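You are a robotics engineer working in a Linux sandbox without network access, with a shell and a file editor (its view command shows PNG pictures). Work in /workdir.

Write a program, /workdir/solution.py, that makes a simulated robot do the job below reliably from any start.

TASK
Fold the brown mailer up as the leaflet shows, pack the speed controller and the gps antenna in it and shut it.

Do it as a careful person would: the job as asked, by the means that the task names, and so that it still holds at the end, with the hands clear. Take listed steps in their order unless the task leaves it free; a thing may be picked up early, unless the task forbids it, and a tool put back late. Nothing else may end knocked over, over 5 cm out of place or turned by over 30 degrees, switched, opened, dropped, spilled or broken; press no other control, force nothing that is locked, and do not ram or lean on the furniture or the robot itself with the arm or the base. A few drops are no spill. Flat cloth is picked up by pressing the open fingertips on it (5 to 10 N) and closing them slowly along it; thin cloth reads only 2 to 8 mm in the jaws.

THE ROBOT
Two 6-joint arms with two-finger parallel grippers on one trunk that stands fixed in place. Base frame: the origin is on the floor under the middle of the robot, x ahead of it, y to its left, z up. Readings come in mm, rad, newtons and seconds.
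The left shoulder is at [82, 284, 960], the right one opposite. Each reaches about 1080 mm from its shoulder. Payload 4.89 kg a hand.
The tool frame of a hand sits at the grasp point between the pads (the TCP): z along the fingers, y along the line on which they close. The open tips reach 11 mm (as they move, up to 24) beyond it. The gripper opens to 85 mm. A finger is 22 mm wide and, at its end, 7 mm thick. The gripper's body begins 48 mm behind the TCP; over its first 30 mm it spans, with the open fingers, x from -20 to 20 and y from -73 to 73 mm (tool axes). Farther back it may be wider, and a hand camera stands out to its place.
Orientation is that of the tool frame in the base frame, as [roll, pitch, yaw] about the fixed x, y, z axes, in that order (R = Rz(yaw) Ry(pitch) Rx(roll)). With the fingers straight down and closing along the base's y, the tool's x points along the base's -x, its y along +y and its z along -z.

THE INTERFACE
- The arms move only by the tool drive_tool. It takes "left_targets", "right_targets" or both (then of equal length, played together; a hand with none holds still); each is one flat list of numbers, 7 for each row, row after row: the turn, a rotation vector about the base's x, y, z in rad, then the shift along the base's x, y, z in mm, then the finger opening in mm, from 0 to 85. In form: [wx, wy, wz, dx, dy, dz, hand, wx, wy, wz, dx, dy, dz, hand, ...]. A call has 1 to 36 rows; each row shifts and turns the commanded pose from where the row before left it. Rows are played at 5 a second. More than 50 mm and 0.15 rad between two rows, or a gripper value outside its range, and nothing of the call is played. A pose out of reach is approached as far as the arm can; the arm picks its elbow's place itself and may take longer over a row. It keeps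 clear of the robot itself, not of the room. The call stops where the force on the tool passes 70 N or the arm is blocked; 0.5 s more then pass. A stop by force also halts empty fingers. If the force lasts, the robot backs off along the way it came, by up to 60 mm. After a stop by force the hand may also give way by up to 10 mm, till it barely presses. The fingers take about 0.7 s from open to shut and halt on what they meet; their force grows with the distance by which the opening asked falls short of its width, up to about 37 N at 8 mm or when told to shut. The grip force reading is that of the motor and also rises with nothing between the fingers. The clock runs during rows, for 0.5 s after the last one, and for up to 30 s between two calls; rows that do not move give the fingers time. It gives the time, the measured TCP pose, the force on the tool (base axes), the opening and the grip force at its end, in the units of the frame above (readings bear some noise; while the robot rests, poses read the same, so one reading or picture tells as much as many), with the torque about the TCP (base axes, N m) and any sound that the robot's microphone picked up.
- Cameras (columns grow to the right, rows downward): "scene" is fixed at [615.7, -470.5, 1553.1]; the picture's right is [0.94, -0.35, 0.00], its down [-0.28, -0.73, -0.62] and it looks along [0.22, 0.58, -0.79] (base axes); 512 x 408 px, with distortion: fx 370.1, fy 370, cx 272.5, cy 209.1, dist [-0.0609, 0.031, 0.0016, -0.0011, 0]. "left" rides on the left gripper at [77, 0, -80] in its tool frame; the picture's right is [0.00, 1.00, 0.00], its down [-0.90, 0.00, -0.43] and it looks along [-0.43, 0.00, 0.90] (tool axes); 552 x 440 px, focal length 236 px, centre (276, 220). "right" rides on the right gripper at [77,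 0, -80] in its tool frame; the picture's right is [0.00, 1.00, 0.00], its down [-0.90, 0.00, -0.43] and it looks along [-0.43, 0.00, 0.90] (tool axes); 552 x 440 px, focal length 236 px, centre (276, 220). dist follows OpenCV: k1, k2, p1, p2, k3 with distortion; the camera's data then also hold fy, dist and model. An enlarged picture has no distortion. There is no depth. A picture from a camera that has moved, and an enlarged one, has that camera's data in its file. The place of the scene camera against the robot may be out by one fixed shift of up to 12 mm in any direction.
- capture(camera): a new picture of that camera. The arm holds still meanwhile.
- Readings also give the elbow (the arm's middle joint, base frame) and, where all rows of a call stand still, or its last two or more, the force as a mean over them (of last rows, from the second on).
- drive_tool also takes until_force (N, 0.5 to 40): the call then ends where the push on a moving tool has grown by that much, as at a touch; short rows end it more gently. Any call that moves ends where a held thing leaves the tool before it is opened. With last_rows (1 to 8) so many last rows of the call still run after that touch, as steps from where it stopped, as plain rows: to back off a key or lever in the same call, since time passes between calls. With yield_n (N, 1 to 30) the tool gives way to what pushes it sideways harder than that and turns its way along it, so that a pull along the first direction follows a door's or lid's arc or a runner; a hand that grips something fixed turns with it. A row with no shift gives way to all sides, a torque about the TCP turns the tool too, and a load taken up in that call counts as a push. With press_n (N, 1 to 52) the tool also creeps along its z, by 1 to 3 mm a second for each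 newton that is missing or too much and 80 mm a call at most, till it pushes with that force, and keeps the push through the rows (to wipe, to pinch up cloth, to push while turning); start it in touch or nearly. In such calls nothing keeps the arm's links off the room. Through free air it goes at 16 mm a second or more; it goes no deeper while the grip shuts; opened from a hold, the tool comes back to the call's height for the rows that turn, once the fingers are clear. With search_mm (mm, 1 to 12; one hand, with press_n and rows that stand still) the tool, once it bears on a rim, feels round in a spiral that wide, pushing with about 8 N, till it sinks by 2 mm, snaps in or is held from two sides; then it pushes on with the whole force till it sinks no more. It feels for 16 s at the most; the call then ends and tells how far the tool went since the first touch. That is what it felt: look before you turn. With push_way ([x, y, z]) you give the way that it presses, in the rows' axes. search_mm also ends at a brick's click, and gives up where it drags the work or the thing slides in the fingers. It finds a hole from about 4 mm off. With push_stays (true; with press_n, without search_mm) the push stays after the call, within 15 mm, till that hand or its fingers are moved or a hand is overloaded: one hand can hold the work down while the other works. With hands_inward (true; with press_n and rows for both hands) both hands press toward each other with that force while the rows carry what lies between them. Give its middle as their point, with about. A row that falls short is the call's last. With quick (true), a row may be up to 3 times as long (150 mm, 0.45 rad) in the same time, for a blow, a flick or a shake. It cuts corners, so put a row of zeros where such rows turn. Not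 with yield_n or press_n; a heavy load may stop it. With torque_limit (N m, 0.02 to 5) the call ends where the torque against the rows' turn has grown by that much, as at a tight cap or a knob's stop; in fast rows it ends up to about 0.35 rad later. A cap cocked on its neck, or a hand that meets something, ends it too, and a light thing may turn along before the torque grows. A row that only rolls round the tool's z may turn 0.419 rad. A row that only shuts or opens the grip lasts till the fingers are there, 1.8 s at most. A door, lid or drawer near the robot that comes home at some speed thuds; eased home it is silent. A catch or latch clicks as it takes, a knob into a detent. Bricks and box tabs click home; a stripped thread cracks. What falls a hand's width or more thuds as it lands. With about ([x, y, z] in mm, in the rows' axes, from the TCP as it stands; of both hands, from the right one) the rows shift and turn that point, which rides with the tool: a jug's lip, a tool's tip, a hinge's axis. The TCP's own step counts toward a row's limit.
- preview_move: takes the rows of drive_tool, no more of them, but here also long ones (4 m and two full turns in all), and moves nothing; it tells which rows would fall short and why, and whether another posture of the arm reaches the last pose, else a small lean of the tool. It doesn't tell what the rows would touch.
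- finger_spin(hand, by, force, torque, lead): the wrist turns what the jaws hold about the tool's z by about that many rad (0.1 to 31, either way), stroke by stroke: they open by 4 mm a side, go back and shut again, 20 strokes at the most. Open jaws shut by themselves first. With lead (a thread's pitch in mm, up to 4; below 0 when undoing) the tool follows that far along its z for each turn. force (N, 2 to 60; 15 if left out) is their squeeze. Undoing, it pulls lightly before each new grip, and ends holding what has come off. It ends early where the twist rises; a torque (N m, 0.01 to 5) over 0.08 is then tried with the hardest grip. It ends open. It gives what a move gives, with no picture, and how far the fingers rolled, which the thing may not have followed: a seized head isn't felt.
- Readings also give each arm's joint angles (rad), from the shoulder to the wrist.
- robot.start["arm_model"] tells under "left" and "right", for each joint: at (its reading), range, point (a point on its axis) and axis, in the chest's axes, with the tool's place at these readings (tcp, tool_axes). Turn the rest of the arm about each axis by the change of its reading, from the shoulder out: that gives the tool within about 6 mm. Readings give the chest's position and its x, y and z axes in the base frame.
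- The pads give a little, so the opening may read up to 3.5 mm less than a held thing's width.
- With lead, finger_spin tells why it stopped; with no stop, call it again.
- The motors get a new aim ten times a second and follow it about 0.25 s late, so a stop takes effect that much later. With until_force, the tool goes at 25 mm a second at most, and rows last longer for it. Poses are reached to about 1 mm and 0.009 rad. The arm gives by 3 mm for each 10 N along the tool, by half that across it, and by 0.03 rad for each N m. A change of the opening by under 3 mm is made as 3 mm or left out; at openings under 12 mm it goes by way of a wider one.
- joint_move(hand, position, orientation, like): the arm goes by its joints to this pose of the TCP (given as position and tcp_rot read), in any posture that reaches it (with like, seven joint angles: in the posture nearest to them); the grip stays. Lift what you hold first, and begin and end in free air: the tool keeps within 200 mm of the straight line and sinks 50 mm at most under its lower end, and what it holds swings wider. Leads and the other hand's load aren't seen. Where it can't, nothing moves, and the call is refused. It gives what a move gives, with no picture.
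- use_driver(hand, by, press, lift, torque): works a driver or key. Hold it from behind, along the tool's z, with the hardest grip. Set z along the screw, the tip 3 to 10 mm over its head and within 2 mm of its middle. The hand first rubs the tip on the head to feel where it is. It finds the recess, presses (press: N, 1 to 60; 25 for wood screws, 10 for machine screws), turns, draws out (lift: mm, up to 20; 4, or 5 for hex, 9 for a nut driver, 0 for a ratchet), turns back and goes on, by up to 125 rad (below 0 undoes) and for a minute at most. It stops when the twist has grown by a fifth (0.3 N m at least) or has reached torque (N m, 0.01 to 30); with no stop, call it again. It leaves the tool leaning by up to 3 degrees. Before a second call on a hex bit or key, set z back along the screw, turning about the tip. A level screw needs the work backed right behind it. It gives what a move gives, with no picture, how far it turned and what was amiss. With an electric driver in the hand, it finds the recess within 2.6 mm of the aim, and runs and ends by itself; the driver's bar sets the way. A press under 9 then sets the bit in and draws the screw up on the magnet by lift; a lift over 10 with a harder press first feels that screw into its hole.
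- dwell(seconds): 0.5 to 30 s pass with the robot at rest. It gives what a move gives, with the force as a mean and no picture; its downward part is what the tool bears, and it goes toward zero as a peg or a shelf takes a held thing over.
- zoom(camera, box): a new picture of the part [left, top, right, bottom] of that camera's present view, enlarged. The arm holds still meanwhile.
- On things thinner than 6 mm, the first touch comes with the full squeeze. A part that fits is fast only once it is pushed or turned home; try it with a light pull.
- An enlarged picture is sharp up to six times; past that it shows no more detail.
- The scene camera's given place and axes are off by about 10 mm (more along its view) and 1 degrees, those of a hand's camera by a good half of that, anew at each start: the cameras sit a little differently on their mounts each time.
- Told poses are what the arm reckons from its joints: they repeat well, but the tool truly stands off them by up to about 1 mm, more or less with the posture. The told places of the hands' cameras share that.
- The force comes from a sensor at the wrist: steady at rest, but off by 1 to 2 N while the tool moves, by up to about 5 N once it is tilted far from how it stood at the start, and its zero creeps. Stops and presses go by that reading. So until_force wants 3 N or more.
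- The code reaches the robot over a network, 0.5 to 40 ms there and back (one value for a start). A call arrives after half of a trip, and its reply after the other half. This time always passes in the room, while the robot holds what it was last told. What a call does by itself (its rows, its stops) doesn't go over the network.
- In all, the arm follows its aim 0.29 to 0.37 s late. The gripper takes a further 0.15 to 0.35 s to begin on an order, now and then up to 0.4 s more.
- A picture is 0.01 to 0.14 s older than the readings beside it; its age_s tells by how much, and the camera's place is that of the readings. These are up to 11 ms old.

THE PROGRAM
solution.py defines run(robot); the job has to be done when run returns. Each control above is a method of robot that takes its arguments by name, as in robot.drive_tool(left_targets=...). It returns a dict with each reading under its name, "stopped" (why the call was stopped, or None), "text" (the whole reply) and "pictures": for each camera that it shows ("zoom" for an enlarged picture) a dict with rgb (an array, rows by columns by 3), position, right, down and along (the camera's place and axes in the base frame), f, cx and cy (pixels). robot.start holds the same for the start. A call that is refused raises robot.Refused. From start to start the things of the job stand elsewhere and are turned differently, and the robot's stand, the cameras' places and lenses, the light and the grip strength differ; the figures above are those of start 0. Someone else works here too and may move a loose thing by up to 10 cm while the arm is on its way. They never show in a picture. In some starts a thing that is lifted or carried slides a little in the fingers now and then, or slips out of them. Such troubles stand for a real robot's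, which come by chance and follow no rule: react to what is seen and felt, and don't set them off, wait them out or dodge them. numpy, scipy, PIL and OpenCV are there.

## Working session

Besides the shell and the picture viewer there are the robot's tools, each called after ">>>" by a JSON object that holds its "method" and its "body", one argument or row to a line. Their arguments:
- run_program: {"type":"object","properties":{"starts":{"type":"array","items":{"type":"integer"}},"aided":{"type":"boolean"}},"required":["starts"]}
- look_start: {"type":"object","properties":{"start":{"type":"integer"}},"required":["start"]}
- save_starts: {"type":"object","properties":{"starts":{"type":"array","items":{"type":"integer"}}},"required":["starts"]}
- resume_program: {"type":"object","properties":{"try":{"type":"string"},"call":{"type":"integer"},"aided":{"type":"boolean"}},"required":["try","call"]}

Start 0 reads:
time_s: 0.0
left_position: [620.6, 374.9, 979.9]
left_tcp_rot: [3.142, 0.0, 3.14]
left_wrist_force: [0.0, 0.0, 0.0]
left_ft_torque: [0.0, 0.0, 0.0]
left_width: 85.2
left_finger_force: 0.0
left_joint angles: [-0.161, 0.202, 0.0, 1.773, 1.976, 1.571, -0.161]
left_elbow: [146.2, 426.8, 1375.8]
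right_position: [537.4, -160.0, 1052.4]
right_tcp_rot: [3.14, 0.0, 3.14]
right_wrist_force: [0.0, 0.0, 0.0]
right_ft_torque: [0.0, 0.0, 0.0]
right_width: 85.2
right_finger_force: 0.2
right_joint angles: [0.25, 0.106, 0.0, 1.691, 1.798, 1.569, 0.25]
right_elbow: [102.1, -402.0, 1382.9]
chest position: [-0.1, -0.0, 960.0]
chest axes: [[1.0, -0.0004, 0.0], [0.0004, 1.0, 0.0], [0.0, 0.0, 1.0]]
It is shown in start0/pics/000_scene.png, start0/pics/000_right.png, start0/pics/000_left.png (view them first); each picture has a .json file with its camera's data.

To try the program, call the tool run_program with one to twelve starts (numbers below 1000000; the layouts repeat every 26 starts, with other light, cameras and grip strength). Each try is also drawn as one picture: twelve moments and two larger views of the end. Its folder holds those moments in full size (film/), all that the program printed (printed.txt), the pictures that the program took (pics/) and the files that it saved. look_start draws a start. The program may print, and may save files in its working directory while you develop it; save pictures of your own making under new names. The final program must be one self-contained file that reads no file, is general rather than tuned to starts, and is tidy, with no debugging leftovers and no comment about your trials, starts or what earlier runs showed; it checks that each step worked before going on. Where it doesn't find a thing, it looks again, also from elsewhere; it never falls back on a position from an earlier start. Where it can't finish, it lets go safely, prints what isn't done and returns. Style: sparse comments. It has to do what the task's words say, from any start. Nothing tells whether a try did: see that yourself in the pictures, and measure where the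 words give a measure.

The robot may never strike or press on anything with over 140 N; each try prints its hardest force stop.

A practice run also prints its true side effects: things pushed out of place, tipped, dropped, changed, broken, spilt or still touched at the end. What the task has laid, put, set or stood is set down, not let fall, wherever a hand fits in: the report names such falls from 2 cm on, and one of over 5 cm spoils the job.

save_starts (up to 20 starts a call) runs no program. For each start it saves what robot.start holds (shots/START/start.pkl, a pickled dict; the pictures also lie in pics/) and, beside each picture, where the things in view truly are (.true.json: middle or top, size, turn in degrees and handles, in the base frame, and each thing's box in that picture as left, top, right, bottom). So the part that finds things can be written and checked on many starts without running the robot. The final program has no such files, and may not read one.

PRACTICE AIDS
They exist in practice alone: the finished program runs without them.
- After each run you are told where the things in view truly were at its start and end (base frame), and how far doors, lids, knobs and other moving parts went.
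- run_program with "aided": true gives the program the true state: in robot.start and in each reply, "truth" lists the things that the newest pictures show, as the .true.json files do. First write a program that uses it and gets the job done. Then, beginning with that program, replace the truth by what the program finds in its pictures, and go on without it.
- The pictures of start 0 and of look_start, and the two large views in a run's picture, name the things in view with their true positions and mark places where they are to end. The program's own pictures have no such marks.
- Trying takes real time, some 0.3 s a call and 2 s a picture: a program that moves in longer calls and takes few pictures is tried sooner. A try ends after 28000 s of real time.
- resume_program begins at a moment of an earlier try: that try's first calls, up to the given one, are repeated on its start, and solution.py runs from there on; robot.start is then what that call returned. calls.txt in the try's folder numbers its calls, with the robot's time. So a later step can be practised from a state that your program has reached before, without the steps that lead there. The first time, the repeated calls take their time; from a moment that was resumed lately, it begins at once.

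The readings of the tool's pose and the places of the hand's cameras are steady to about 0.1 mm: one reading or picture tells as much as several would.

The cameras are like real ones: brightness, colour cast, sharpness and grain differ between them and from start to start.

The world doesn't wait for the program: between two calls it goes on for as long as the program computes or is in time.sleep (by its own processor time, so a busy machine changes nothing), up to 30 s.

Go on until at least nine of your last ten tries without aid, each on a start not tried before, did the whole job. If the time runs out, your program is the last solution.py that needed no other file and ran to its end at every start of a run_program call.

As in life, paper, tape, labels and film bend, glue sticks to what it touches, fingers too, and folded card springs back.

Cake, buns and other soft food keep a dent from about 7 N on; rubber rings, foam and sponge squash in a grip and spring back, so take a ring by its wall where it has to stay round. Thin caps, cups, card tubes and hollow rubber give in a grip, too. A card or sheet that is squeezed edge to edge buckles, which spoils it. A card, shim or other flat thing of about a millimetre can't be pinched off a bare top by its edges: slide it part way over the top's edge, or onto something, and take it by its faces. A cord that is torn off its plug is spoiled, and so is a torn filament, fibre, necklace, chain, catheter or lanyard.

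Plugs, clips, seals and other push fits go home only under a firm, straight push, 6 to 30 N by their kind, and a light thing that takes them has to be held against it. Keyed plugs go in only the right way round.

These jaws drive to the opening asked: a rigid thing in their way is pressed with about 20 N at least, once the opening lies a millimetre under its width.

```bash
cd /workdir; ls -laR . | head -50; cat start0/pics/*.json; nproc; python3 -V
```

```text
.:
total 16
drwxr-xr-x  4 agent agent 4096 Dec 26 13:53 .
drwxr-xr-x 22 root  root  4096 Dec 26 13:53 ..
drwxr-xr-x  2 agent agent 4096 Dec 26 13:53 pics
drwxr-xr-x  3 agent agent 4096 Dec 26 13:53 start0

./pics:
total 8
drwxr-xr-x 2 agent agent 4096 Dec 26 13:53 .
drwxr-xr-x 4 agent agent 4096 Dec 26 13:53 ..

./start0:
total 12
drwxr-xr-x 3 agent agent 4096 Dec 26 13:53 .
drwxr-xr-x 4 agent agent 4096 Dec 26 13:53 ..
drwxr-xr-x 2 agent agent 4096 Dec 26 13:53 pics

./start0/pics:
total 1048
drwxr-xr-x 2 agent agent   4096 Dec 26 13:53 .
drwxr-xr-x 3 agent agent   4096 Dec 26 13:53 ..
-rw-r--r-- 1 agent agent    190 Jan  1  1970 000_left.json
-rw-r--r-- 1 agent agent 384225 Jan  1  1970 000_left.png
-rw-r--r-- 1 agent agent    193 Jan  1  1970 000_right.json
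-rw-r--r-- 1 agent agent 360359 Jan  1  1970 000_right.png
-rw-r--r-- 1 agent agent    274 Jan  1  1970 000_scene.json
-rw-r--r-- 1 agent agent 305408 Jan  1  1970 000_scene.png
{"position": [543.2, 374.6, 1060.5], "right": [0.0, 1.0, 0.0005], "down": [0.9021, -0.0003, 0.4315], "along": [0.4315, 0.0005, -0.9021], "f": 235.5, "cx": 276.0, "cy": 220.0, "age_s": 0.113}{"position": [459.9, -159.9, 1132.4], "right": [0.0004, 1.0, 0.0026], "down": [0.9024, -0.0014, 0.4308], "along": [0.4308, 0.0021, -0.9024], "f": 235.5, "cx": 276.0, "cy": 220.0, "age_s": 0.13}{"position": [615.7, -470.5, 1553.1], "right": [0.9356, -0.353, 0.0], "down": [-0.2772, -0.7347, -0.6192], "along": [0.2186, 0.5793, -0.7853], "f": 370.1, "cx": 272.5, "cy": 209.1, "fy": 370.0, "dist": [-0.0609, 0.031, 0.0016, -0.0011, 0], "model": "radial", "age_s": 0.126}2
Python 3.13.15
```

View /workdir/start0/pics/000_scene.png

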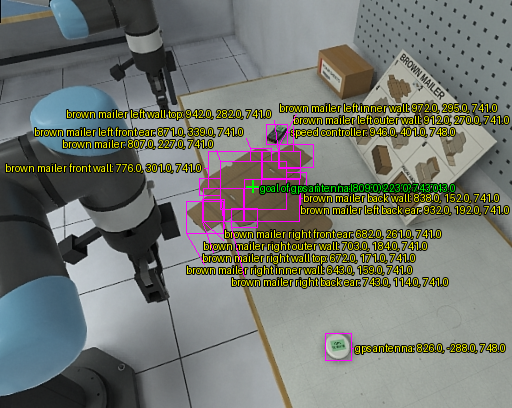

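View /workdir/start0/pics/000_right.png

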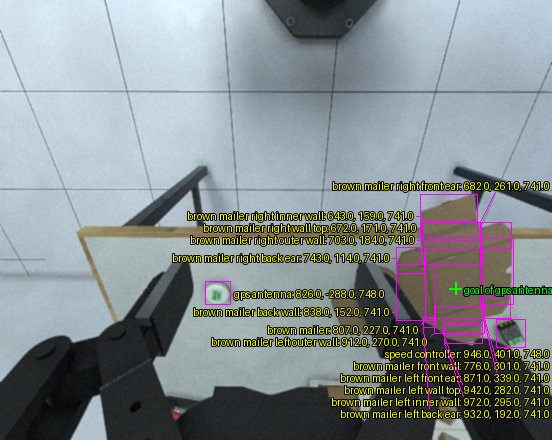

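View /workdir/start0/pics/000_left.png

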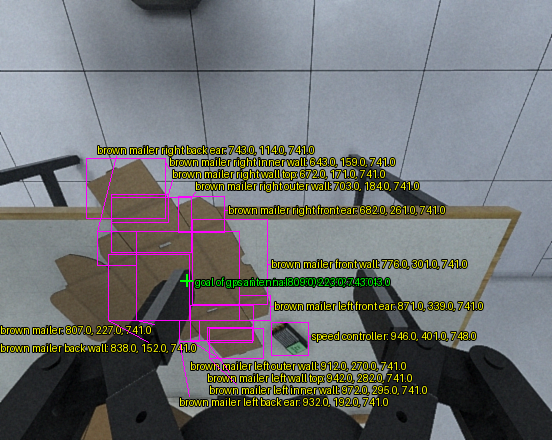

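>>> {"method": "save_starts", "body": {
  "starts": [0,1,2,3,4,5,6,7,8,9,10,11,12]
}}

```text
shots/0: start.pkl, pics/000_scene.true.json, pics/000_right.true.json, pics/000_left.true.json
shots/1: start.pkl, pics/000_scene.true.json, pics/000_right.true.json, pics/000_left.true.json
shots/2: start.pkl, pics/000_scene.true.json, pics/000_right.true.json, pics/000_left.true.json
shots/3: start.pkl, pics/000_scene.true.json, pics/000_right.true.json, pics/000_left.true.json
shots/4: start.pkl, pics/000_scene.true.json, pics/000_right.true.json, pics/000_left.true.json
shots/5: start.pkl, pics/000_scene.true.json, pics/000_right.true.json, pics/000_left.true.json
shots/6: start.pkl, pics/000_scene.true.json, pics/000_right.true.json, pics/000_left.true.json
shots/7: start.pkl, pics/000_scene.true.json, pics/000_right.true.json, pics/000_left.true.json
shots/8: start.pkl, pics/000_scene.true.json, pics/000_right.true.json, pics/000_left.true.json
shots/9: start.pkl, pics/000_scene.true.json, pics/000_right.true.json, pics/000_left.true.json
shots/10: start.pkl, pics/000_scene.true.json, pics/000_right.true.json, pics/000_left.true.json
shots/11: start.pkl, pics/000_scene.true.json, pics/000_right.true.json, pics/000_left.true.json
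shots/12: start.pkl, pics/000_scene.true.json, pics/000_right.true.json, pics/000_left.true.json
```

```bash
cd /workdir; ls -R shots/0; cat shots/0/pics/000_scene.true.json; echo; python3 -c "
import pickle
s=pickle.load(open('shots/0/start.pkl','rb'))
for k,v in s.items():
    if k!='pictures': print(k,':',v)
print({k:{a:(b.shape if a=='rgb' else b) for a,b in v.items()} for k,v in s['pictures'].items()})
"; pip list 2>/dev/null
```

```text
shots/0:
pics
start.pkl

shots/0/pics:
000_left.json
000_left.png
000_left.true.json
000_right.json
000_right.png
000_right.true.json
000_scene.json
000_scene.png
000_scene.true.json
{"time_s": 0.0, "things": [{"name": "brown mailer", "centre": [807.0, 227.0, 741.0], "size": [166.0, 103.0, 3.0], "yaw": -158.0, "tilt": 0, "foot_top_z": [740.0, 743.0], "box": [220, 161, 286, 209]}, {"name": "speed controller", "centre": [946.0, 401.0, 748.0], "size": [79.0, 38.0, 16.0], "yaw": 38.0, "tilt": 0, "foot_top_z": [740.0, 756.0], "box": [266, 124, 287, 144]}, {"name": "brown mailer inside", "top": [809.0, 223.0, 743.0], "size": [122.0, 76.0], "yaw": -158.0}, {"name": "gps antenna", "centre": [826.0, -288.0, 748.0], "size": [52.0, 52.0, 16.0], "yaw": -12.0, "tilt": 0, "foot_top_z": [740.0, 756.0], "box": [325, 333, 351, 360]}, {"name": "brown mailer right front ear", "centre": [682.0, 261.0, 741.0], "handles": [[668.0, 251.0, 741.0]], "moves": "turns", "axis": [-0.38, 0.92, 0.0], "pivot": [702.0, 272.0, 741.0], "now": -0.0, "shut_open": [90.0, 0.0], "box": [199, 178, 220, 195]}, {"name": "brown mailer front wall", "centre": [776.0, 301.0, 741.0], "moves": "turns", "axis": [0.92, 0.38, 0.0], "pivot": [787.0, 274.0, 741.0], "now": 0.0, "shut_open": [90.0, 0.0], "box": [208, 151, 261, 188]}, {"name": "brown mailer right outer wall", "centre":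 [703.0, 184.0, 741.0], "moves": "turns", "axis": [-0.38, 0.92, 0.0], "pivot": [730.0, 195.0, 741.0], "now": -0.0, "shut_open": [90.0, 0.0], "box": [203, 188, 243, 221]}, {"name": "brown mailer right wall top", "centre": [672.0, 171.0, 741.0], "moves": "turns", "axis": [-0.38, 0.92, 0.0], "pivot": [676.0, 172.0, 741.0], "now": -0.0, "shut_open": [90.0, 0.0], "box": [202, 199, 224, 221]}, {"name": "brown mailer right inner wall", "centre": [643.0, 159.0, 741.0], "handles": [[623.0, 151.0, 741.0]], "moves": "turns", "axis": [-0.38, 0.92, 0.0], "pivot": [669.0, 170.0, 741.0], "now": -0.0, "shut_open": [90.0, 0.0], "box": [186, 201, 223, 233]}, {"name": "brown mailer left front ear", "centre": [871.0, 339.0, 741.0], "handles": [[889.0, 342.0, 741.0]], "moves": "turns", "axis": [0.38, -0.92, 0.0], "pivot": [850.0, 333.0, 741.0], "now": -0.0, "shut_open": [90.0, 0.0], "box": [250, 148, 271, 161]}, {"name": "brown mailer right back ear", "centre": [743.0, 114.0, 741.0], "handles": [[726.0, 111.0, 741.0]], "moves": "turns", "axis": [-0.38, 0.92, 0.0], "pivot": [764.0, 121.0, 741.0], "now": 0.0, "shut_open": [90.0, 0.0], "box": [231, 208, 257, 227]}, {"name": "brown mailer left outer wall", "centre": [912.0, 270.0, 741.0], "moves": "turns", "axis": [0.38, -0.92, 0.0], "pivot": [884.0, 259.0, 741.0], "now": -0.0, "shut_open": [90.0, 0.0], "box": [262, 151, 300, 178]}, {"name": "brown mailer back wall", "centre": [838.0, 152.0, 741.0], "moves": "turns", "axis": [-0.92, -0.38, 0.0], "pivot": [827.0, 179.0, 741.0], "now": -0.0, "shut_open": [90.0, 0.0], "box": [244, 179, 299, 221]}, {"name": "brown mailer left wall top", "centre": [942.0, 282.0, 741.0], "moves": "turns", "axis": [0.38, -0.92, 0.0], "pivot": [939.0, 281.0, 741.0], "now": -0.0, "shut_open": [90.0, 0.0], "box": [278, 151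, 300, 168]}, {"name": "brown mailer left inner wall", "centre": [972.0, 295.0, 741.0], "handles": [[991.0, 303.0, 741.0]], "moves": "turns", "axis": [0.38, -0.92, 0.0], "pivot": [945.0, 284.0, 741.0], "now": -0.0, "shut_open": [90.0, 0.0], "box": [279, 144, 313, 167]}, {"name": "brown mailer left back ear", "centre": [932.0, 192.0, 741.0], "handles": [[946.0, 202.0, 741.0]], "moves": "turns", "axis": [0.38, -0.92, 0.0], "pivot": [912.0, 182.0, 741.0], "now": 0.0, "shut_open": [90.0, 0.0], "box": [286, 172, 306, 190]}]}
stopped : None
text : time_s: 0.0
left_position: [620.6, 374.9, 979.9]
left_tcp_rot: [3.142, 0.0, 3.14]
left_wrist_force: [0.0, 0.0, 0.0]
left_ft_torque: [0.0, 0.0, 0.0]
left_width: 85.2
left_finger_force: 0.0
left_joint angles: [-0.161, 0.202, 0.0, 1.773, 1.976, 1.571, -0.161]
left_elbow: [146.2, 426.8, 1375.8]
right_position: [537.4, -160.0, 1052.4]
right_tcp_rot: [3.14, 0.0, 3.14]
right_wrist_force: [0.0, 0.0, 0.0]
right_ft_torque: [0.0, 0.0, 0.0]
right_width: 85.2
right_finger_force: 0.2
right_joint angles: [0.25, 0.106, 0.0, 1.691, 1.798, 1.569, 0.25]
right_elbow: [102.1, -402.0, 1382.9]
chest position: [-0.1, -0.0, 960.0]
chest axes: [[1.0, -0.0004, 0.0], [0.0004, 1.0, 0.0], [0.0, 0.0, 1.0]]
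time_s : 0.0
left_position : [620.6, 374.9, 979.9]
left_tcp_rot : [3.142, 0.0, 3.14]
left_wrist_force : [0.0, 0.0, 0.0]
left_ft_torque : [0.0, 0.0, 0.0]
left_width : 85.2
left_finger_force : 0.0
left_joint angles : [-0.161, 0.202, 0.0, 1.773, 1.976, 1.571, -0.161]
left_elbow : [146.2, 426.8, 1375.8]
right_position : [537.4, -160.0, 1052.4]
right_tcp_rot : [3.14, 0.0, 3.14]
right_wrist_force : [0.0, 0.0, 0.0]
right_ft_torque : [0.0, 0.0, 0.0]
right_width : 85.2
right_finger_force : 0.2
right_joint angles : [0.25, 0.106, 0.0, 1.691, 1.798, 1.569, 0.25]
right_elbow : [102.1, -402.0, 1382.9]
chest position : [-0.1, -0.0, 960.0]
chest axes : [[1.0, -0.0004, 0.0], [0.0004, 1.0, 0.0], [0.0, 0.0, 1.0]]
arm_model : {'left': {'at': [-0.16092, 0.20281, 0.0, 1.77273, 1.97519, 1.57027, -0.16144], 'range': [[-2.96706, 2.96706], [-1.65806, 1.95477], [0.0, 0.0], [0.03491, 2.86234], [-1.15192, 4.76475], [-2.96706, 2.96706], [-3.05433, 3.05433]], 'point': [[60.0, 420.0, 0.0], [82.1, 283.8, 0.0], [82.1, 283.8, 0.0], [145.6, 426.8, 416.3], [501.3, 484.6, 261.9], [521.7, 359.2, 261.9], [620.3, 375.2, 161.9]], 'axis': [[0.0, 0.0, -1.0], [-0.1603, 0.9871, 0.0], [0.0, 0.0, 0.0], [-0.1603, 0.9871, 0.0], [0.1603, -0.9871, 0.0], [0.9871, 0.1603, -0.0003], [0.0002, 0.0005, 1.0]], 'slides': [False, False, False, False, False, False, False], 'tcp': [620.3, 375.1, 19.9], 'tool_axes': [[-1.0, 0.0005, 0.0002], [0.0005, 1.0, -0.0005], [-0.0002, -0.0005, -1.0]]}, 'right': {'at': [0.24941, 0.10594, 0.0, 1.69175, 1.79734, 1.5694, 0.25028], 'range': [[-2.96706, 2.96706], [-1.65806, 1.95477], [0.0, 0.0], [0.03491, 2.86234], [-1.15192, 4.76475], [-2.96706, 2.96706], [-3.05433, 3.05433]], 'point': [[60.0, -420.0, 0.0], [25.9, -286.3, 0.0], [25.9, -286.3, 0.0], [101.9, -402.1, 422.6], [472.0, -307.9, 334.4], [440.6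, -184.8, 334.4], [537.5, -160.0, 234.3]], 'axis': [[0.0, 0.0, 1.0], [-0.2468, 0.9691, 0.0], [0.0, 0.0, 0.0], [-0.2468, 0.9691, 0.0], [0.2468, -0.9691, 0.0], [-0.9691, -0.2468, 0.0004], [-0.0008, 0.0013, -1.0]], 'slides': [False, False, False, False, False, False, False], 'tcp': [537.4, -159.8, 92.3], 'tool_axes': [[-1.0, 0.0009, 0.0008], [0.0009, 1.0, 0.0013], [-0.0008, 0.0013, -1.0]]}}
{'scene': {'position': array([ 615.7, -470.5, 1553.1]), 'right': array([ 0.9356, -0.353 ,  0.    ]), 'down': array([-0.2772, -0.7347, -0.6192]), 'along': array([ 0.2186,  0.5793, -0.7853]), 'f': 370.1, 'cx': 272.5, 'cy': 209.1, 'fy': 370.0, 'dist': array([-0.0609,  0.031 ,  0.0016, -0.0011,  0.    ]), 'model': 'radial', 'age_s': 0.126, 'rgb': (408, 512, 3)}, 'right': {'position': array([ 459.9, -159.9, 1132.4]), 'right': array([4.0e-04, 1.0e+00, 2.6e-03]), 'down': array([ 0.9024, -0.0014,  0.4308]), 'along': array([ 0.4308,  0.0021, -0.9024]), 'f': 235.5, 'cx': 276.0, 'cy': 220.0, 'age_s': 0.13, 'rgb': (440, 552, 3)}, 'left': {'position': array([ 543.2,  374.6, 1060.5]), 'right': array([0.e+00, 1.e+00, 5.e-04]), 'down': array([ 9.021e-01, -3.000e-04,  4.315e-01]), 'along': array([ 4.315e-01,  5.000e-04, -9.021e-01]), 'f': 235.5, 'cx': 276.0, 'cy': 220.0, 'age_s': 0.113, 'rgb': (440, 552, 3)}}
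```

>>> {"method": "save_starts", "body": {
  "starts": [13,14,15,16,17,18,19,20,21,22,23,24,25]
}}

```text
shots/13: start.pkl, pics/000_scene.true.json, pics/000_right.true.json, pics/000_left.true.json
shots/14: start.pkl, pics/000_scene.true.json, pics/000_right.true.json, pics/000_left.true.json
shots/15: start.pkl, pics/000_scene.true.json, pics/000_right.true.json, pics/000_left.true.json
shots/16: start.pkl, pics/000_scene.true.json, pics/000_right.true.json, pics/000_left.true.json
shots/17: start.pkl, pics/000_scene.true.json, pics/000_right.true.json, pics/000_left.true.json
shots/18: start.pkl, pics/000_scene.true.json, pics/000_right.true.json, pics/000_left.true.json
shots/19: start.pkl, pics/000_scene.true.json, pics/000_right.true.json, pics/000_left.true.json
shots/20: start.pkl, pics/000_scene.true.json, pics/000_right.true.json, pics/000_left.true.json
shots/21: start.pkl, pics/000_scene.true.json, pics/000_right.true.json, pics/000_left.true.json
shots/22: start.pkl, pics/000_scene.true.json, pics/000_right.true.json, pics/000_left.true.json
shots/23: start.pkl, pics/000_scene.true.json, pics/000_right.true.json, pics/000_left.true.json
shots/24: start.pkl, pics/000_scene.true.json, pics/000_right.true.json, pics/000_left.true.json
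shots/25: start.pkl, pics/000_scene.true.json, pics/000_right.true.json, pics/000_left.true.json
```

```bash
cd /workdir; mkdir -p tmp; cat > tmp/m.py <<'E'
import pickle, json, numpy as np
from PIL import Image, ImageDraw
for g in range(3):
    ims=[]
    for s in range(g*9,min(26,g*9+9)):
        st=pickle.load(open(f'shots/{s}/start.pkl','rb'))
        im=Image.fromarray(st['pictures']['scene']['rgb']); ImageDraw.Draw(im).text((5,5),str(s),fill=(255,0,0)); ims.append(im)
    W=max(i.width for i in ims);H=max(i.height for i in ims)
    o=Image.new('RGB',(W*3,H*3))
    for i,im in enumerate(ims): o.paste(im,((i%3)*W,(i//3)*H))
    o.save(f'tmp/scenes{g}.png')
for s in range(26):
    th={}
    for c in ['scene','left','right']:
        for t in json.load(open(f'shots/{s}/pics/000_{c}.true.json'))['things']: th[t['name']]=t
    st=pickle.load(open(f'shots/{s}/start.pkl','rb'))
    print(s, st['left_position'], st['right_position'], st['pictures']['scene']['position'], st['chest position'])
    for n,t in th.items():
        if 'size' in t: print('    ',n,t.get('centre',t.get('top')),t['size'],t['yaw'])
E
python3 tmp/m.py
```

```text
0 [620.6, 374.9, 979.9] [537.4, -160.0, 1052.4] [ 615.7 -470.5 1553.1] [-0.1, -0.0, 960.0]
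     brown mailer [807.0, 227.0, 741.0] [166.0, 103.0, 3.0] -158.0
     speed controller [946.0, 401.0, 748.0] [79.0, 38.0, 16.0] 38.0
     brown mailer inside [809.0, 223.0, 743.0] [122.0, 76.0] -158.0
     gps antenna [826.0, -288.0, 748.0] [52.0, 52.0, 16.0] -12.0
1 [703.1, 248.7, 997.0] [636.8, -304.2, 1042.8] [ 701.8  727.9 1429.9] [-0.1, -0.1, 960.1]
     brown mailer [773.0, -46.0, 741.0] [166.0, 103.0, 3.0] -58.0
     speed controller [778.0, 363.0, 748.0] [79.0, 38.0, 16.0] -129.0
     brown mailer inside [776.0, -44.0, 743.0] [122.0, 76.0] -58.0
     gps antenna [669.0, -384.0, 748.0] [52.0, 52.0, 16.0] -72.0
2 [671.3, 316.3, 1050.4] [529.5, -183.8, 1062.1] [ 750.5  693.1 1373.6] [-0.1, -0.0, 960.0]
     brown mailer [714.0, 17.0, 741.0] [166.0, 103.0, 3.0] -112.0
     speed controller [809.0, 299.0, 748.0] [79.0, 38.0, 16.0] -167.0
     brown mailer inside [718.0, 15.0, 743.0] [122.0, 76.0] -112.0
     gps antenna [800.0, -263.0, 748.0] [52.0, 52.0, 16.0] -74.0
3 [537.9, 158.2, 1067.6] [532.2, -339.7, 1013.6] [ 597.6 -634.1 1488.6] [0.0, -0.0, 960.1]
     brown mailer [855.0, -100.0, 741.0] [166.0, 103.0, 3.0] 129.0
     speed controller [726.0, 316.0, 748.0] [79.0, 38.0, 16.0] 126.0
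     brown mailer inside [852.0, -103.0, 743.0] [122.0, 76.0] 129.0
     gps antenna [861.0, -317.0, 748.0] [52.0, 52.0, 16.0] -125.0
4 [423.9, 563.9, 1093.6] [582.1, -282.2, 1075.5] [ 401.3  678.4 1690.5] [-0.0, -0.0, 959.9]
     brown mailer [823.0, -182.0, 741.0] [166.0, 103.0, 3.0] 52.0
     speed controller [902.0, 217.0, 748.0] [79.0, 38.0, 16.0] 162.0
     brown mailer inside [820.0, -179.0, 743.0] [122.0, 76.0] 52.0
     gps antenna [968.0, -287.0, 748.0] [52.0, 52.0, 16.0] 82.0
5 [647.9, 181.6, 1064.0] [669.6, -347.9, 1000.3] [ 690.7 -539.4 1519.3] [0.2, 0.0, 959.9]
     brown mailer [751.0, -48.0, 741.0] [166.0, 103.0, 3.0] -124.0
     speed controller [793.0, 317.0, 748.0] [79.0, 38.0, 16.0] -54.0
     brown mailer inside [754.0, -50.0, 743.0] [122.0, 76.0] -124.0
     gps antenna [784.0, -269.0, 748.0] [52.0, 52.0, 16.0] 128.0
6 [685.3, 287.8, 1002.9] [690.3, -274.1, 980.2] [ 797.8 -688.5 1362.7] [0.0, -0.1, 959.9]
     brown mailer [798.0, -4.0, 741.0] [166.0, 103.0, 3.0] -120.0
     speed controller [688.0, 303.0, 748.0] [79.0, 38.0, 16.0] 98.0
     brown mailer inside [802.0, -6.0, 743.0] [122.0, 76.0] -120.0
     gps antenna [781.0, -263.0, 748.0] [52.0, 52.0, 16.0] 76.0
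7 [554.7, 78.0, 1075.4] [622.0, -369.1, 1077.9] [ 452.7  616.7 1406.4] [0.1, 0.2, 959.9]
     brown mailer [794.0, -198.0, 741.0] [166.0, 103.0, 3.0] -47.0
     speed controller [818.0, 272.0, 748.0] [79.0, 38.0, 16.0] -128.0
     brown mailer inside [797.0, -195.0, 743.0] [122.0, 76.0] -47.0
     gps antenna [700.0, -369.0, 748.0] [52.0, 52.0, 16.0] -157.0
8 [604.8, 178.0, 1000.3] [518.7, -212.1, 1074.8] [ 694.2  737.1 1318.8] [0.1, -0.2, 960.0]
     brown mailer [757.0, -19.0, 741.0] [166.0, 103.0, 3.0] -62.0
     speed controller [716.0, 254.0, 748.0] [79.0, 38.0, 16.0] 28.0
     brown mailer inside [760.0, -17.0, 743.0] [122.0, 76.0] -62.0
     gps antenna [719.0, -289.0, 748.0] [52.0, 52.0, 16.0] -75.0
9 [601.2, 198.1, 1042.6] [627.2, -287.8, 1058.5] [ 500.8  637.6 1883.1] [0.1, 0.1, 960.0]
     brown mailer [777.0, -2.0, 741.0] [166.0, 103.0, 3.0] -108.0
     speed controller [757.0, 303.0, 748.0] [79.0, 38.0, 16.0] 16.0
     brown mailer inside [781.0, -3.0, 743.0] [122.0, 76.0] -108.0
     gps antenna [809.0, -270.0, 748.0] [52.0, 52.0, 16.0] 59.0
10 [521.5, 205.5, 1079.9] [571.5, -287.5, 1024.1] [ 408.9  682.9 1352.9] [0.0, 0.2, 960.0]
     brown mailer [771.0, -42.0, 741.0] [166.0, 103.0, 3.0] -28.0
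     speed controller [726.0, 342.0, 748.0] [79.0, 38.0, 16.0] -112.0
     brown mailer inside [773.0, -38.0, 743.0] [122.0, 76.0] -28.0
     gps antenna [692.0, -204.0, 748.0] [52.0, 52.0, 16.0] 158.0
11 [547.7, 115.4, 1050.6] [622.2, -327.5, 1027.8] [ 434.2  879.4 1544.2] [0.1, 0.1, 959.9]
     brown mailer [809.0, -148.0, 741.0] [166.0, 103.0, 3.0] -130.0
     speed controller [810.0, 209.0, 748.0] [79.0, 38.0, 16.0] 61.0
     brown mailer inside [812.0, -151.0, 743.0] [122.0, 76.0] -130.0
     gps antenna [753.0, -371.0, 748.0] [52.0, 52.0, 16.0] -84.0
12 [536.8, 162.7, 1067.6] [651.3, -275.0, 1025.2] [ 552.1  571.7 1389.8] [-0.1, 0.1, 960.1]
     brown mailer [800.0, -31.0, 741.0] [166.0, 103.0, 3.0] 4.0
     speed controller [934.0, 227.0, 748.0] [79.0, 38.0, 16.0] 133.0
     brown mailer inside [799.0, -27.0, 743.0] [122.0, 76.0] 4.0
     gps antenna [888.0, -234.0, 748.0] [52.0, 52.0, 16.0] -145.0
13 [551.3, 228.4, 975.3] [672.1, -187.6, 993.7] [ 480.4  707.6 1798.1] [-0.1, -0.1, 960.0]
     brown mailer [801.0, 82.0, 741.0] [166.0, 103.0, 3.0] -167.0
     speed controller [741.0, 268.0, 748.0] [79.0, 38.0, 16.0] -101.0
     brown mailer inside [802.0, 78.0, 743.0] [122.0, 76.0] -167.0
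     gps antenna [831.0, -288.0, 748.0] [52.0, 52.0, 16.0] -159.0
14 [576.6, 237.3, 1029.6] [590.7, -350.8, 974.7] [ 593.6  605.4 1417.4] [-0.1, -0.1, 960.1]
     brown mailer [786.0, -77.0, 741.0] [166.0, 103.0, 3.0] 21.0
     speed controller [822.0, 272.0, 748.0] [79.0, 38.0, 16.0] -46.0
     brown mailer inside [784.0, -73.0, 743.0] [122.0, 76.0] 21.0
     gps antenna [844.0, -242.0, 748.0] [52.0, 52.0, 16.0] -162.0
15 [578.8, 162.5, 1075.2] [704.6, -333.6, 990.9] [ 630.4  684.3 1484.7] [-0.0, 0.0, 960.1]
     brown mailer [767.0, -89.0, 741.0] [166.0, 103.0, 3.0] -30.0
     speed controller [698.0, 334.0, 748.0] [79.0, 38.0, 16.0] -149.0
     brown mailer inside [769.0, -85.0, 743.0] [122.0, 76.0] -30.0
     gps antenna [656.0, -362.0, 748.0] [52.0, 52.0, 16.0] 111.0
16 [620.9, 121.1, 1041.6] [614.7, -394.0, 1041.1] [ 580.   628.9 1335.3] [-0.1, -0.1, 960.1]
     brown mailer [845.0, -169.0, 741.0] [166.0, 103.0, 3.0] 62.0
     speed controller [838.0, 230.0, 748.0] [79.0, 38.0, 16.0] -137.0
     brown mailer inside [841.0, -167.0, 743.0] [122.0, 76.0] 62.0
     gps antenna [1033.0, -217.0, 748.0] [52.0, 52.0, 16.0] -121.0
17 [527.5, 285.3, 1070.1] [569.1, -174.8, 1004.7] [ 703.7  702.6 1459. ] [0.1, 0.0, 959.9]
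     brown mailer [720.0, 5.0, 741.0] [166.0, 103.0, 3.0] -112.0
     speed controller [732.0, 328.0, 748.0] [79.0, 38.0, 16.0] 131.0
     brown mailer inside [723.0, 4.0, 743.0] [122.0, 76.0] -112.0
     gps antenna [804.0, -259.0, 748.0] [52.0, 52.0, 16.0] -72.0
18 [577.7, 184.3, 974.5] [526.4, -191.5, 1015.5] [ 574.3  518.9 1668.2] [-0.1, 0.1, 960.1]
     brown mailer [760.0, -36.0, 741.0] [166.0, 103.0, 3.0] -111.0
     speed controller [659.0, 339.0, 748.0] [79.0, 38.0, 16.0] 134.0
     brown mailer inside [764.0, -38.0, 743.0] [122.0, 76.0] -111.0
     gps antenna [655.0, -370.0, 748.0] [52.0, 52.0, 16.0] 37.0
19 [671.0, 365.7, 1071.6] [604.1, -206.4, 1067.1] [ 629.7 -572.1 1382.1] [0.1, 0.3, 960.2]
     brown mailer [796.0, 93.0, 741.0] [166.0, 103.0, 3.0] -137.0
     speed controller [833.0, 398.0, 748.0] [79.0, 38.0, 16.0] 149.0
     brown mailer inside [799.0, 90.0, 743.0] [122.0, 76.0] -137.0
     gps antenna [774.0, -212.0, 748.0] [52.0, 52.0, 16.0] -74.0
20 [402.9, 610.7, 1074.4] [592.4, -236.5, 1039.1] [ 470.1  971.1 1449.4] [0.1, -0.0, 959.9]
     brown mailer [786.0, -25.0, 741.0] [166.0, 103.0, 3.0] -119.0
     speed controller [903.0, 371.0, 748.0] [79.0, 38.0, 16.0] -110.0
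     brown mailer inside [789.0, -27.0, 743.0] [122.0, 76.0] -119.0
     gps antenna [701.0, -323.0, 748.0] [52.0, 52.0, 16.0] 174.0
21 [419.4, 564.8, 1127.7] [375.1, -659.9, 988.3] [ 289.5 -720.8 1737. ] [-0.1, 0.0, 959.7]
     brown mailer [763.0, -111.0, 741.0] [166.0, 103.0, 3.0] -99.0
     speed controller [878.0, 175.0, 748.0] [79.0, 38.0, 16.0] -142.0
     brown mailer inside [767.0, -112.0, 743.0] [122.0, 76.0] -99.0
     gps antenna [714.0, -391.0, 748.0] [52.0, 52.0, 16.0] 34.0
22 [708.0, 331.7, 1012.8] [688.3, -375.0, 1045.0] [ 287.7 1323.4 1763.6] [-0.0, 0.0, 960.1]
     brown mailer [777.0, -52.0, 741.0] [166.0, 103.0, 3.0] -56.0
     speed controller [801.0, 381.0, 748.0] [79.0, 38.0, 16.0] -39.0
     brown mailer inside [781.0, -50.0, 743.0] [122.0, 76.0] -56.0
     gps antenna [764.0, -341.0, 748.0] [52.0, 52.0, 16.0] 39.0
23 [662.2, 250.6, 978.5] [612.3, -326.7, 974.9] [ 278.4 -229.5 1568.5] [-0.1, -0.1, 960.1]
     brown mailer [732.0, -55.0, 741.0] [166.0, 103.0, 3.0] -127.0
     speed controller [842.0, 370.0, 748.0] [79.0, 38.0, 16.0] 103.0
     brown mailer inside [735.0, -58.0, 743.0] [122.0, 76.0] -127.0
     gps antenna [670.0, -286.0, 748.0] [52.0, 52.0, 16.0] -105.0
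24 [659.6, 333.2, 1026.4] [633.9, -242.2, 979.1] [ 114.6 -221.7 1573.4] [0.0, 0.2, 960.1]
     brown mailer [768.0, 89.0, 741.0] [166.0, 103.0, 3.0] -33.0
     speed controller [659.0, 389.0, 748.0] [79.0, 38.0, 16.0] 140.0
     brown mailer inside [770.0, 92.0, 743.0] [122.0, 76.0] -33.0
     gps antenna [869.0, -314.0, 748.0] [52.0, 52.0, 16.0] -164.0
25 [370.9, 638.6, 1055.7] [536.3, -162.7, 1005.4] [ 526.2 1001.8 1981.5] [0.0, -0.0, 959.9]
     brown mailer [732.0, 51.0, 741.0] [166.0, 103.0, 3.0] -123.0
     speed controller [942.0, 331.0, 748.0] [79.0, 38.0, 16.0] -79.0
     brown mailer inside [736.0, 49.0, 743.0] [122.0, 76.0] -123.0
     gps antenna [732.0, -201.0, 748.0] [52.0, 52.0, 16.0] -53.0
```

View /workdir/tmp/scenes0.png

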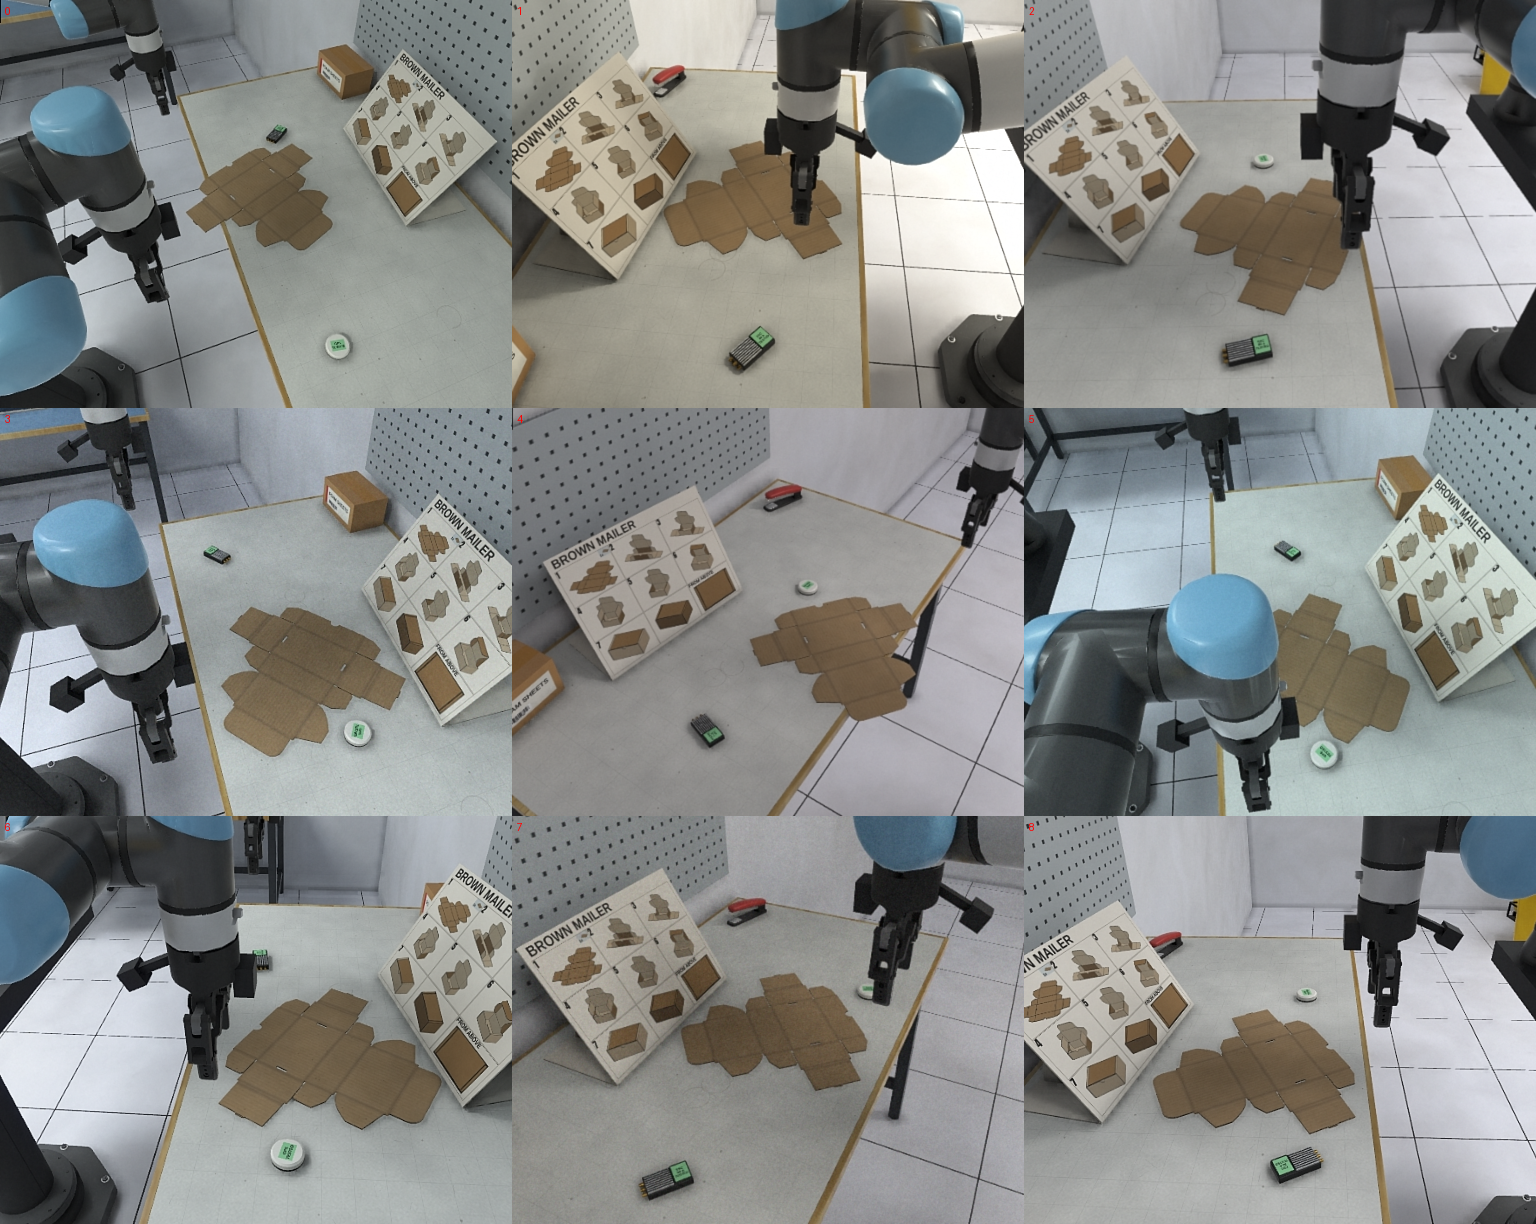

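View /workdir/tmp/scenes1.png

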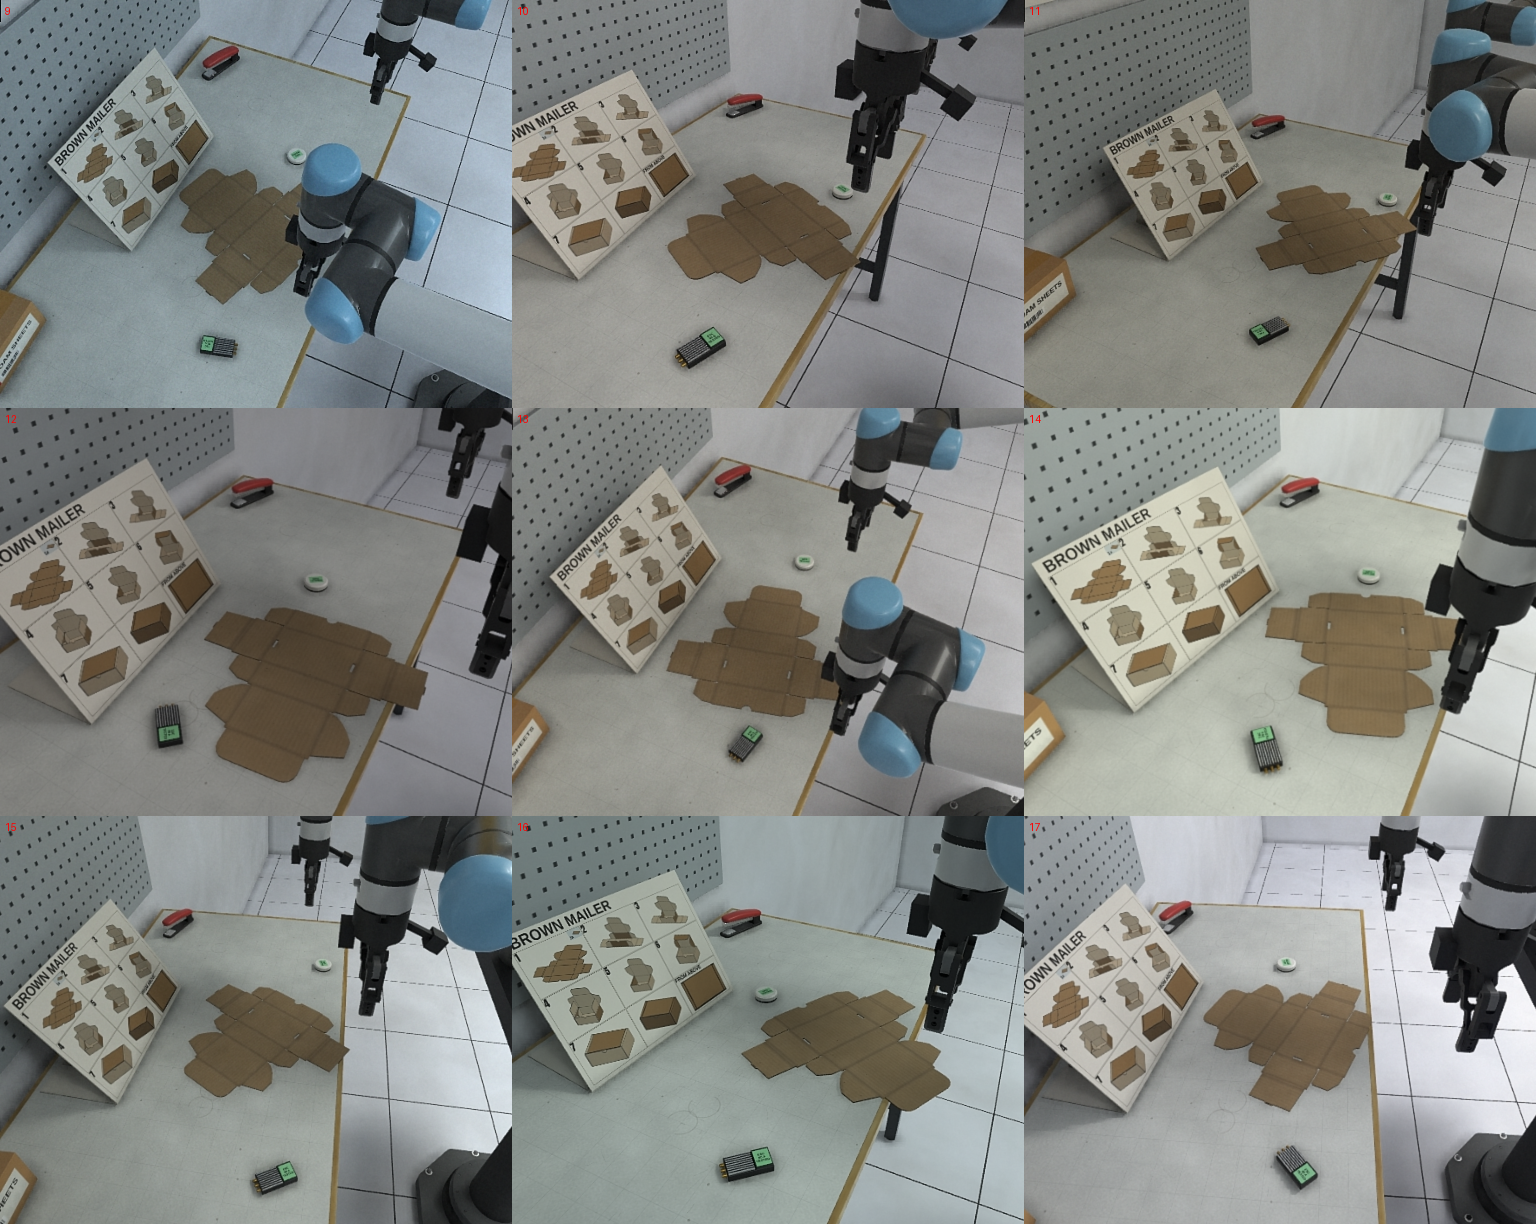

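View /workdir/tmp/scenes2.png

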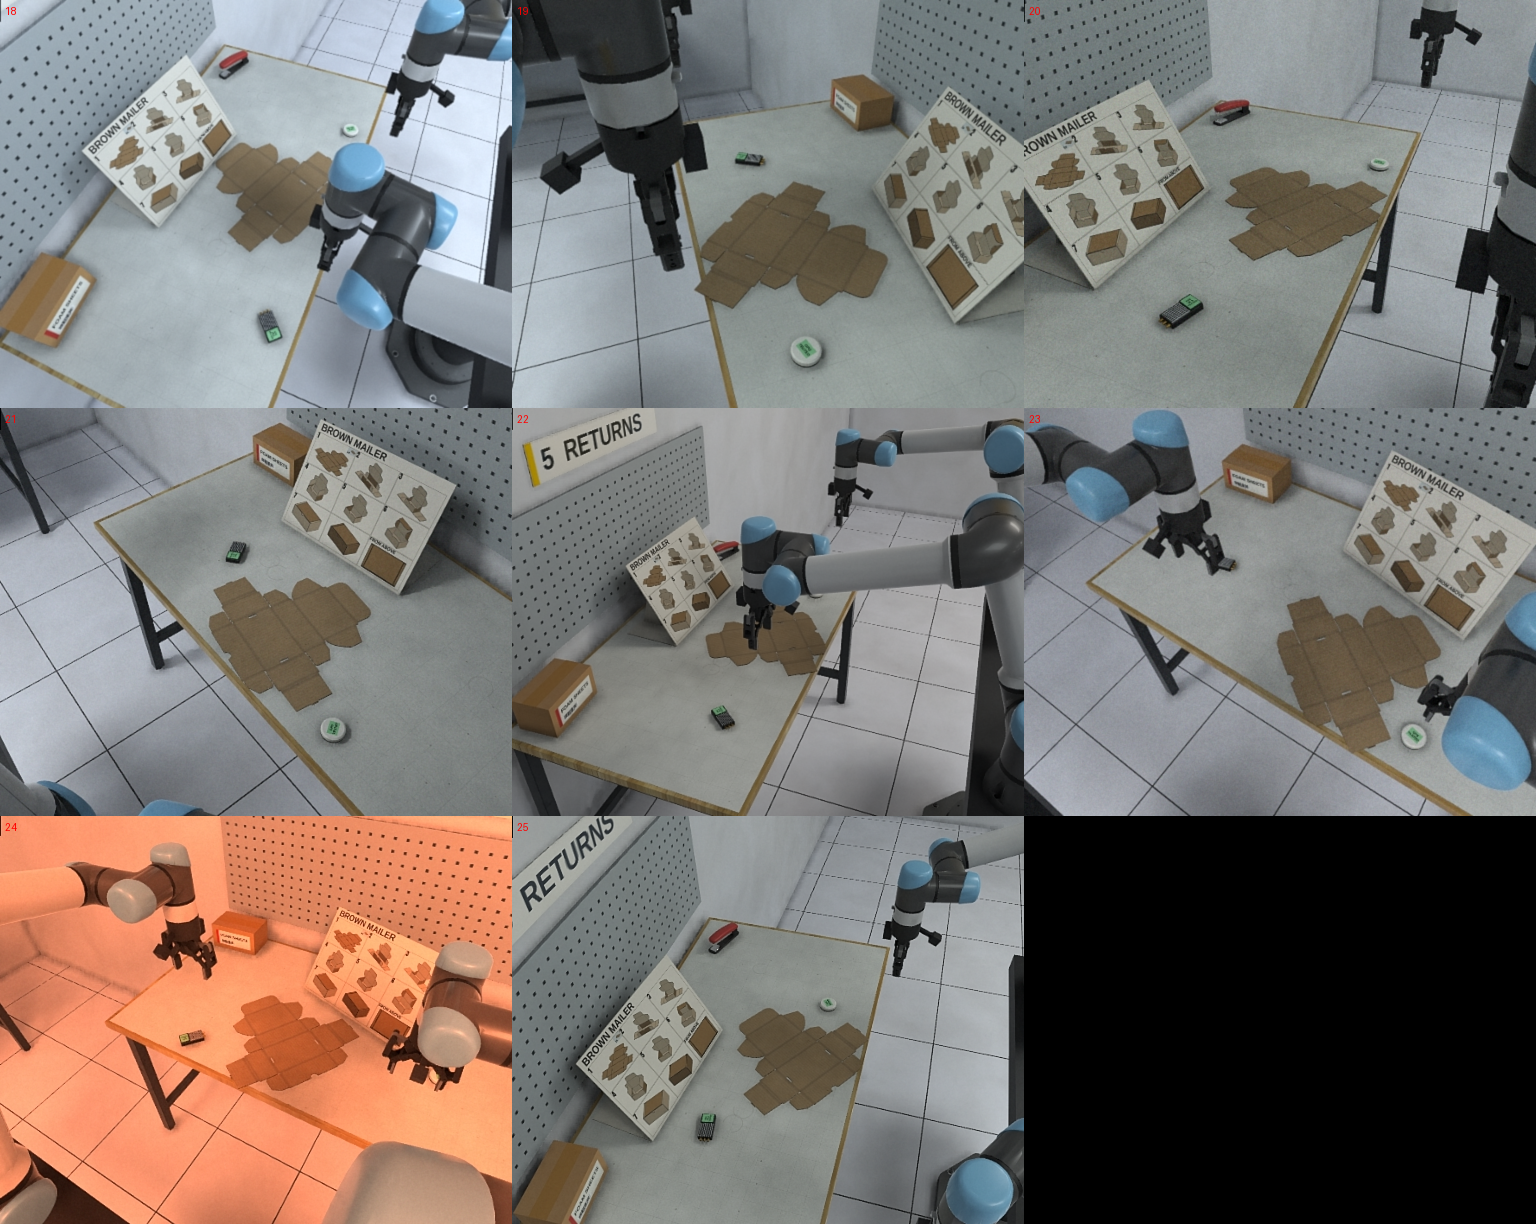

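```bash
cd /workdir; cat > solution.py <<'E'
import numpy as np
def run(robot):
    r=robot.zoom(camera='scene', box=[280,10,460,190])
    print(r['text'], {k:v for k,v in r['pictures']['zoom'].items() if k!='rgb'}, r['pictures']['zoom']['rgb'].shape)
    r=robot.zoom(camera='scene', box=[180,160,380,310])
    r=robot.capture(camera='scene')
    print(r.keys()); print(r['text'])
    for t in r.get('truth',[]): print(t)
    print(dir(robot))
E
```

```text
(no output)
```

>>> {"method": "run_program", "body": {
  "starts": [21],
  "aided": true
}}

```text
start 21: the program ran to its end; ended at 0 s after 3 calls; force stops 0; side effects: none; picture: runs/003_start21/film.png
truly, at the start (base frame, mm): brown mailer middle [763.0, -111.0, 741.0], turned -99.0 degrees; speed controller middle [878.0, 175.0, 748.0], turned -142.0 degrees; brown mailer inside top [767.0, -112.0, 743.0], turned -99.0 degrees; gps antenna middle [714.0, -391.0, 748.0], turned 34.0 degrees
truly, at the end (base frame, mm): brown mailer middle [763.0, -111.0, 741.0], turned -99.0 degrees; speed controller middle [878.0, 175.0, 748.0], turned -142.0 degrees; brown mailer inside top [767.0, -112.0, 743.0], turned -99.0 degrees; gps antenna middle [714.0, -391.0, 748.0], turned 34.0 degrees
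2.23 times; it has an f, cx and cy of its own {'position': array([ 289.5, -720.8, 1737. ]), 'right': array([ 0.7866, -0.6175,  0.    ]), 'down': array([-0.4637, -0.5906, -0.6605]), 'along': array([ 0.4079,  0.5195, -0.7508]), 'f': 1194.3, 'cx': 34.8, 'cy': 452.1, 'age_s': 0.03} (410, 512, 3)
dict_keys(['stopped', 'text', 'taken', 'truth', 'pictures'])
taken
{'name': 'brown mailer', 'centre': [763.0, -111.0, 741.0], 'size': [166.0, 103.0, 3.0], 'yaw': -99.0, 'tilt': 0, 'foot_top_z': [740.0, 743.0]}
{'name': 'speed controller', 'centre': [878.0, 175.0, 748.0], 'size': [79.0, 38.0, 16.0], 'yaw': -142.0, 'tilt': 0, 'foot_top_z': [740.0, 756.0]}
{'name': 'brown mailer inside', 'top': [767.0, -112.0, 743.0], 'size': [122.0, 76.0], 'yaw': -99.0}
{'name': 'gps antenna', 'centre': [714.0, -391.0, 748.0], 'size': [52.0, 52.0, 16.0], 'yaw': 34.0, 'tilt': 0, 'foot_top_z': [740.0, 756.0]}
['Refused', '__class__', '__delattr__', '__dict__', '__dir__', '__doc__', '__eq__', '__firstlineno__', '__format__', '__ge__', '__getattr__', '__getattribute__', '__getstate__', '__gt__', '__hash__', '__init__', '__init_subclass__', '__le__', '__lt__', '__module__', '__ne__', '__new__', '__reduce__', '__reduce_ex__', '__repr__', '__setattr__', '__sizeof__', '__static_attributes__', '__str__', '__subclasshook__', '__weakref__', '_answer', '_n', 'start']
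```

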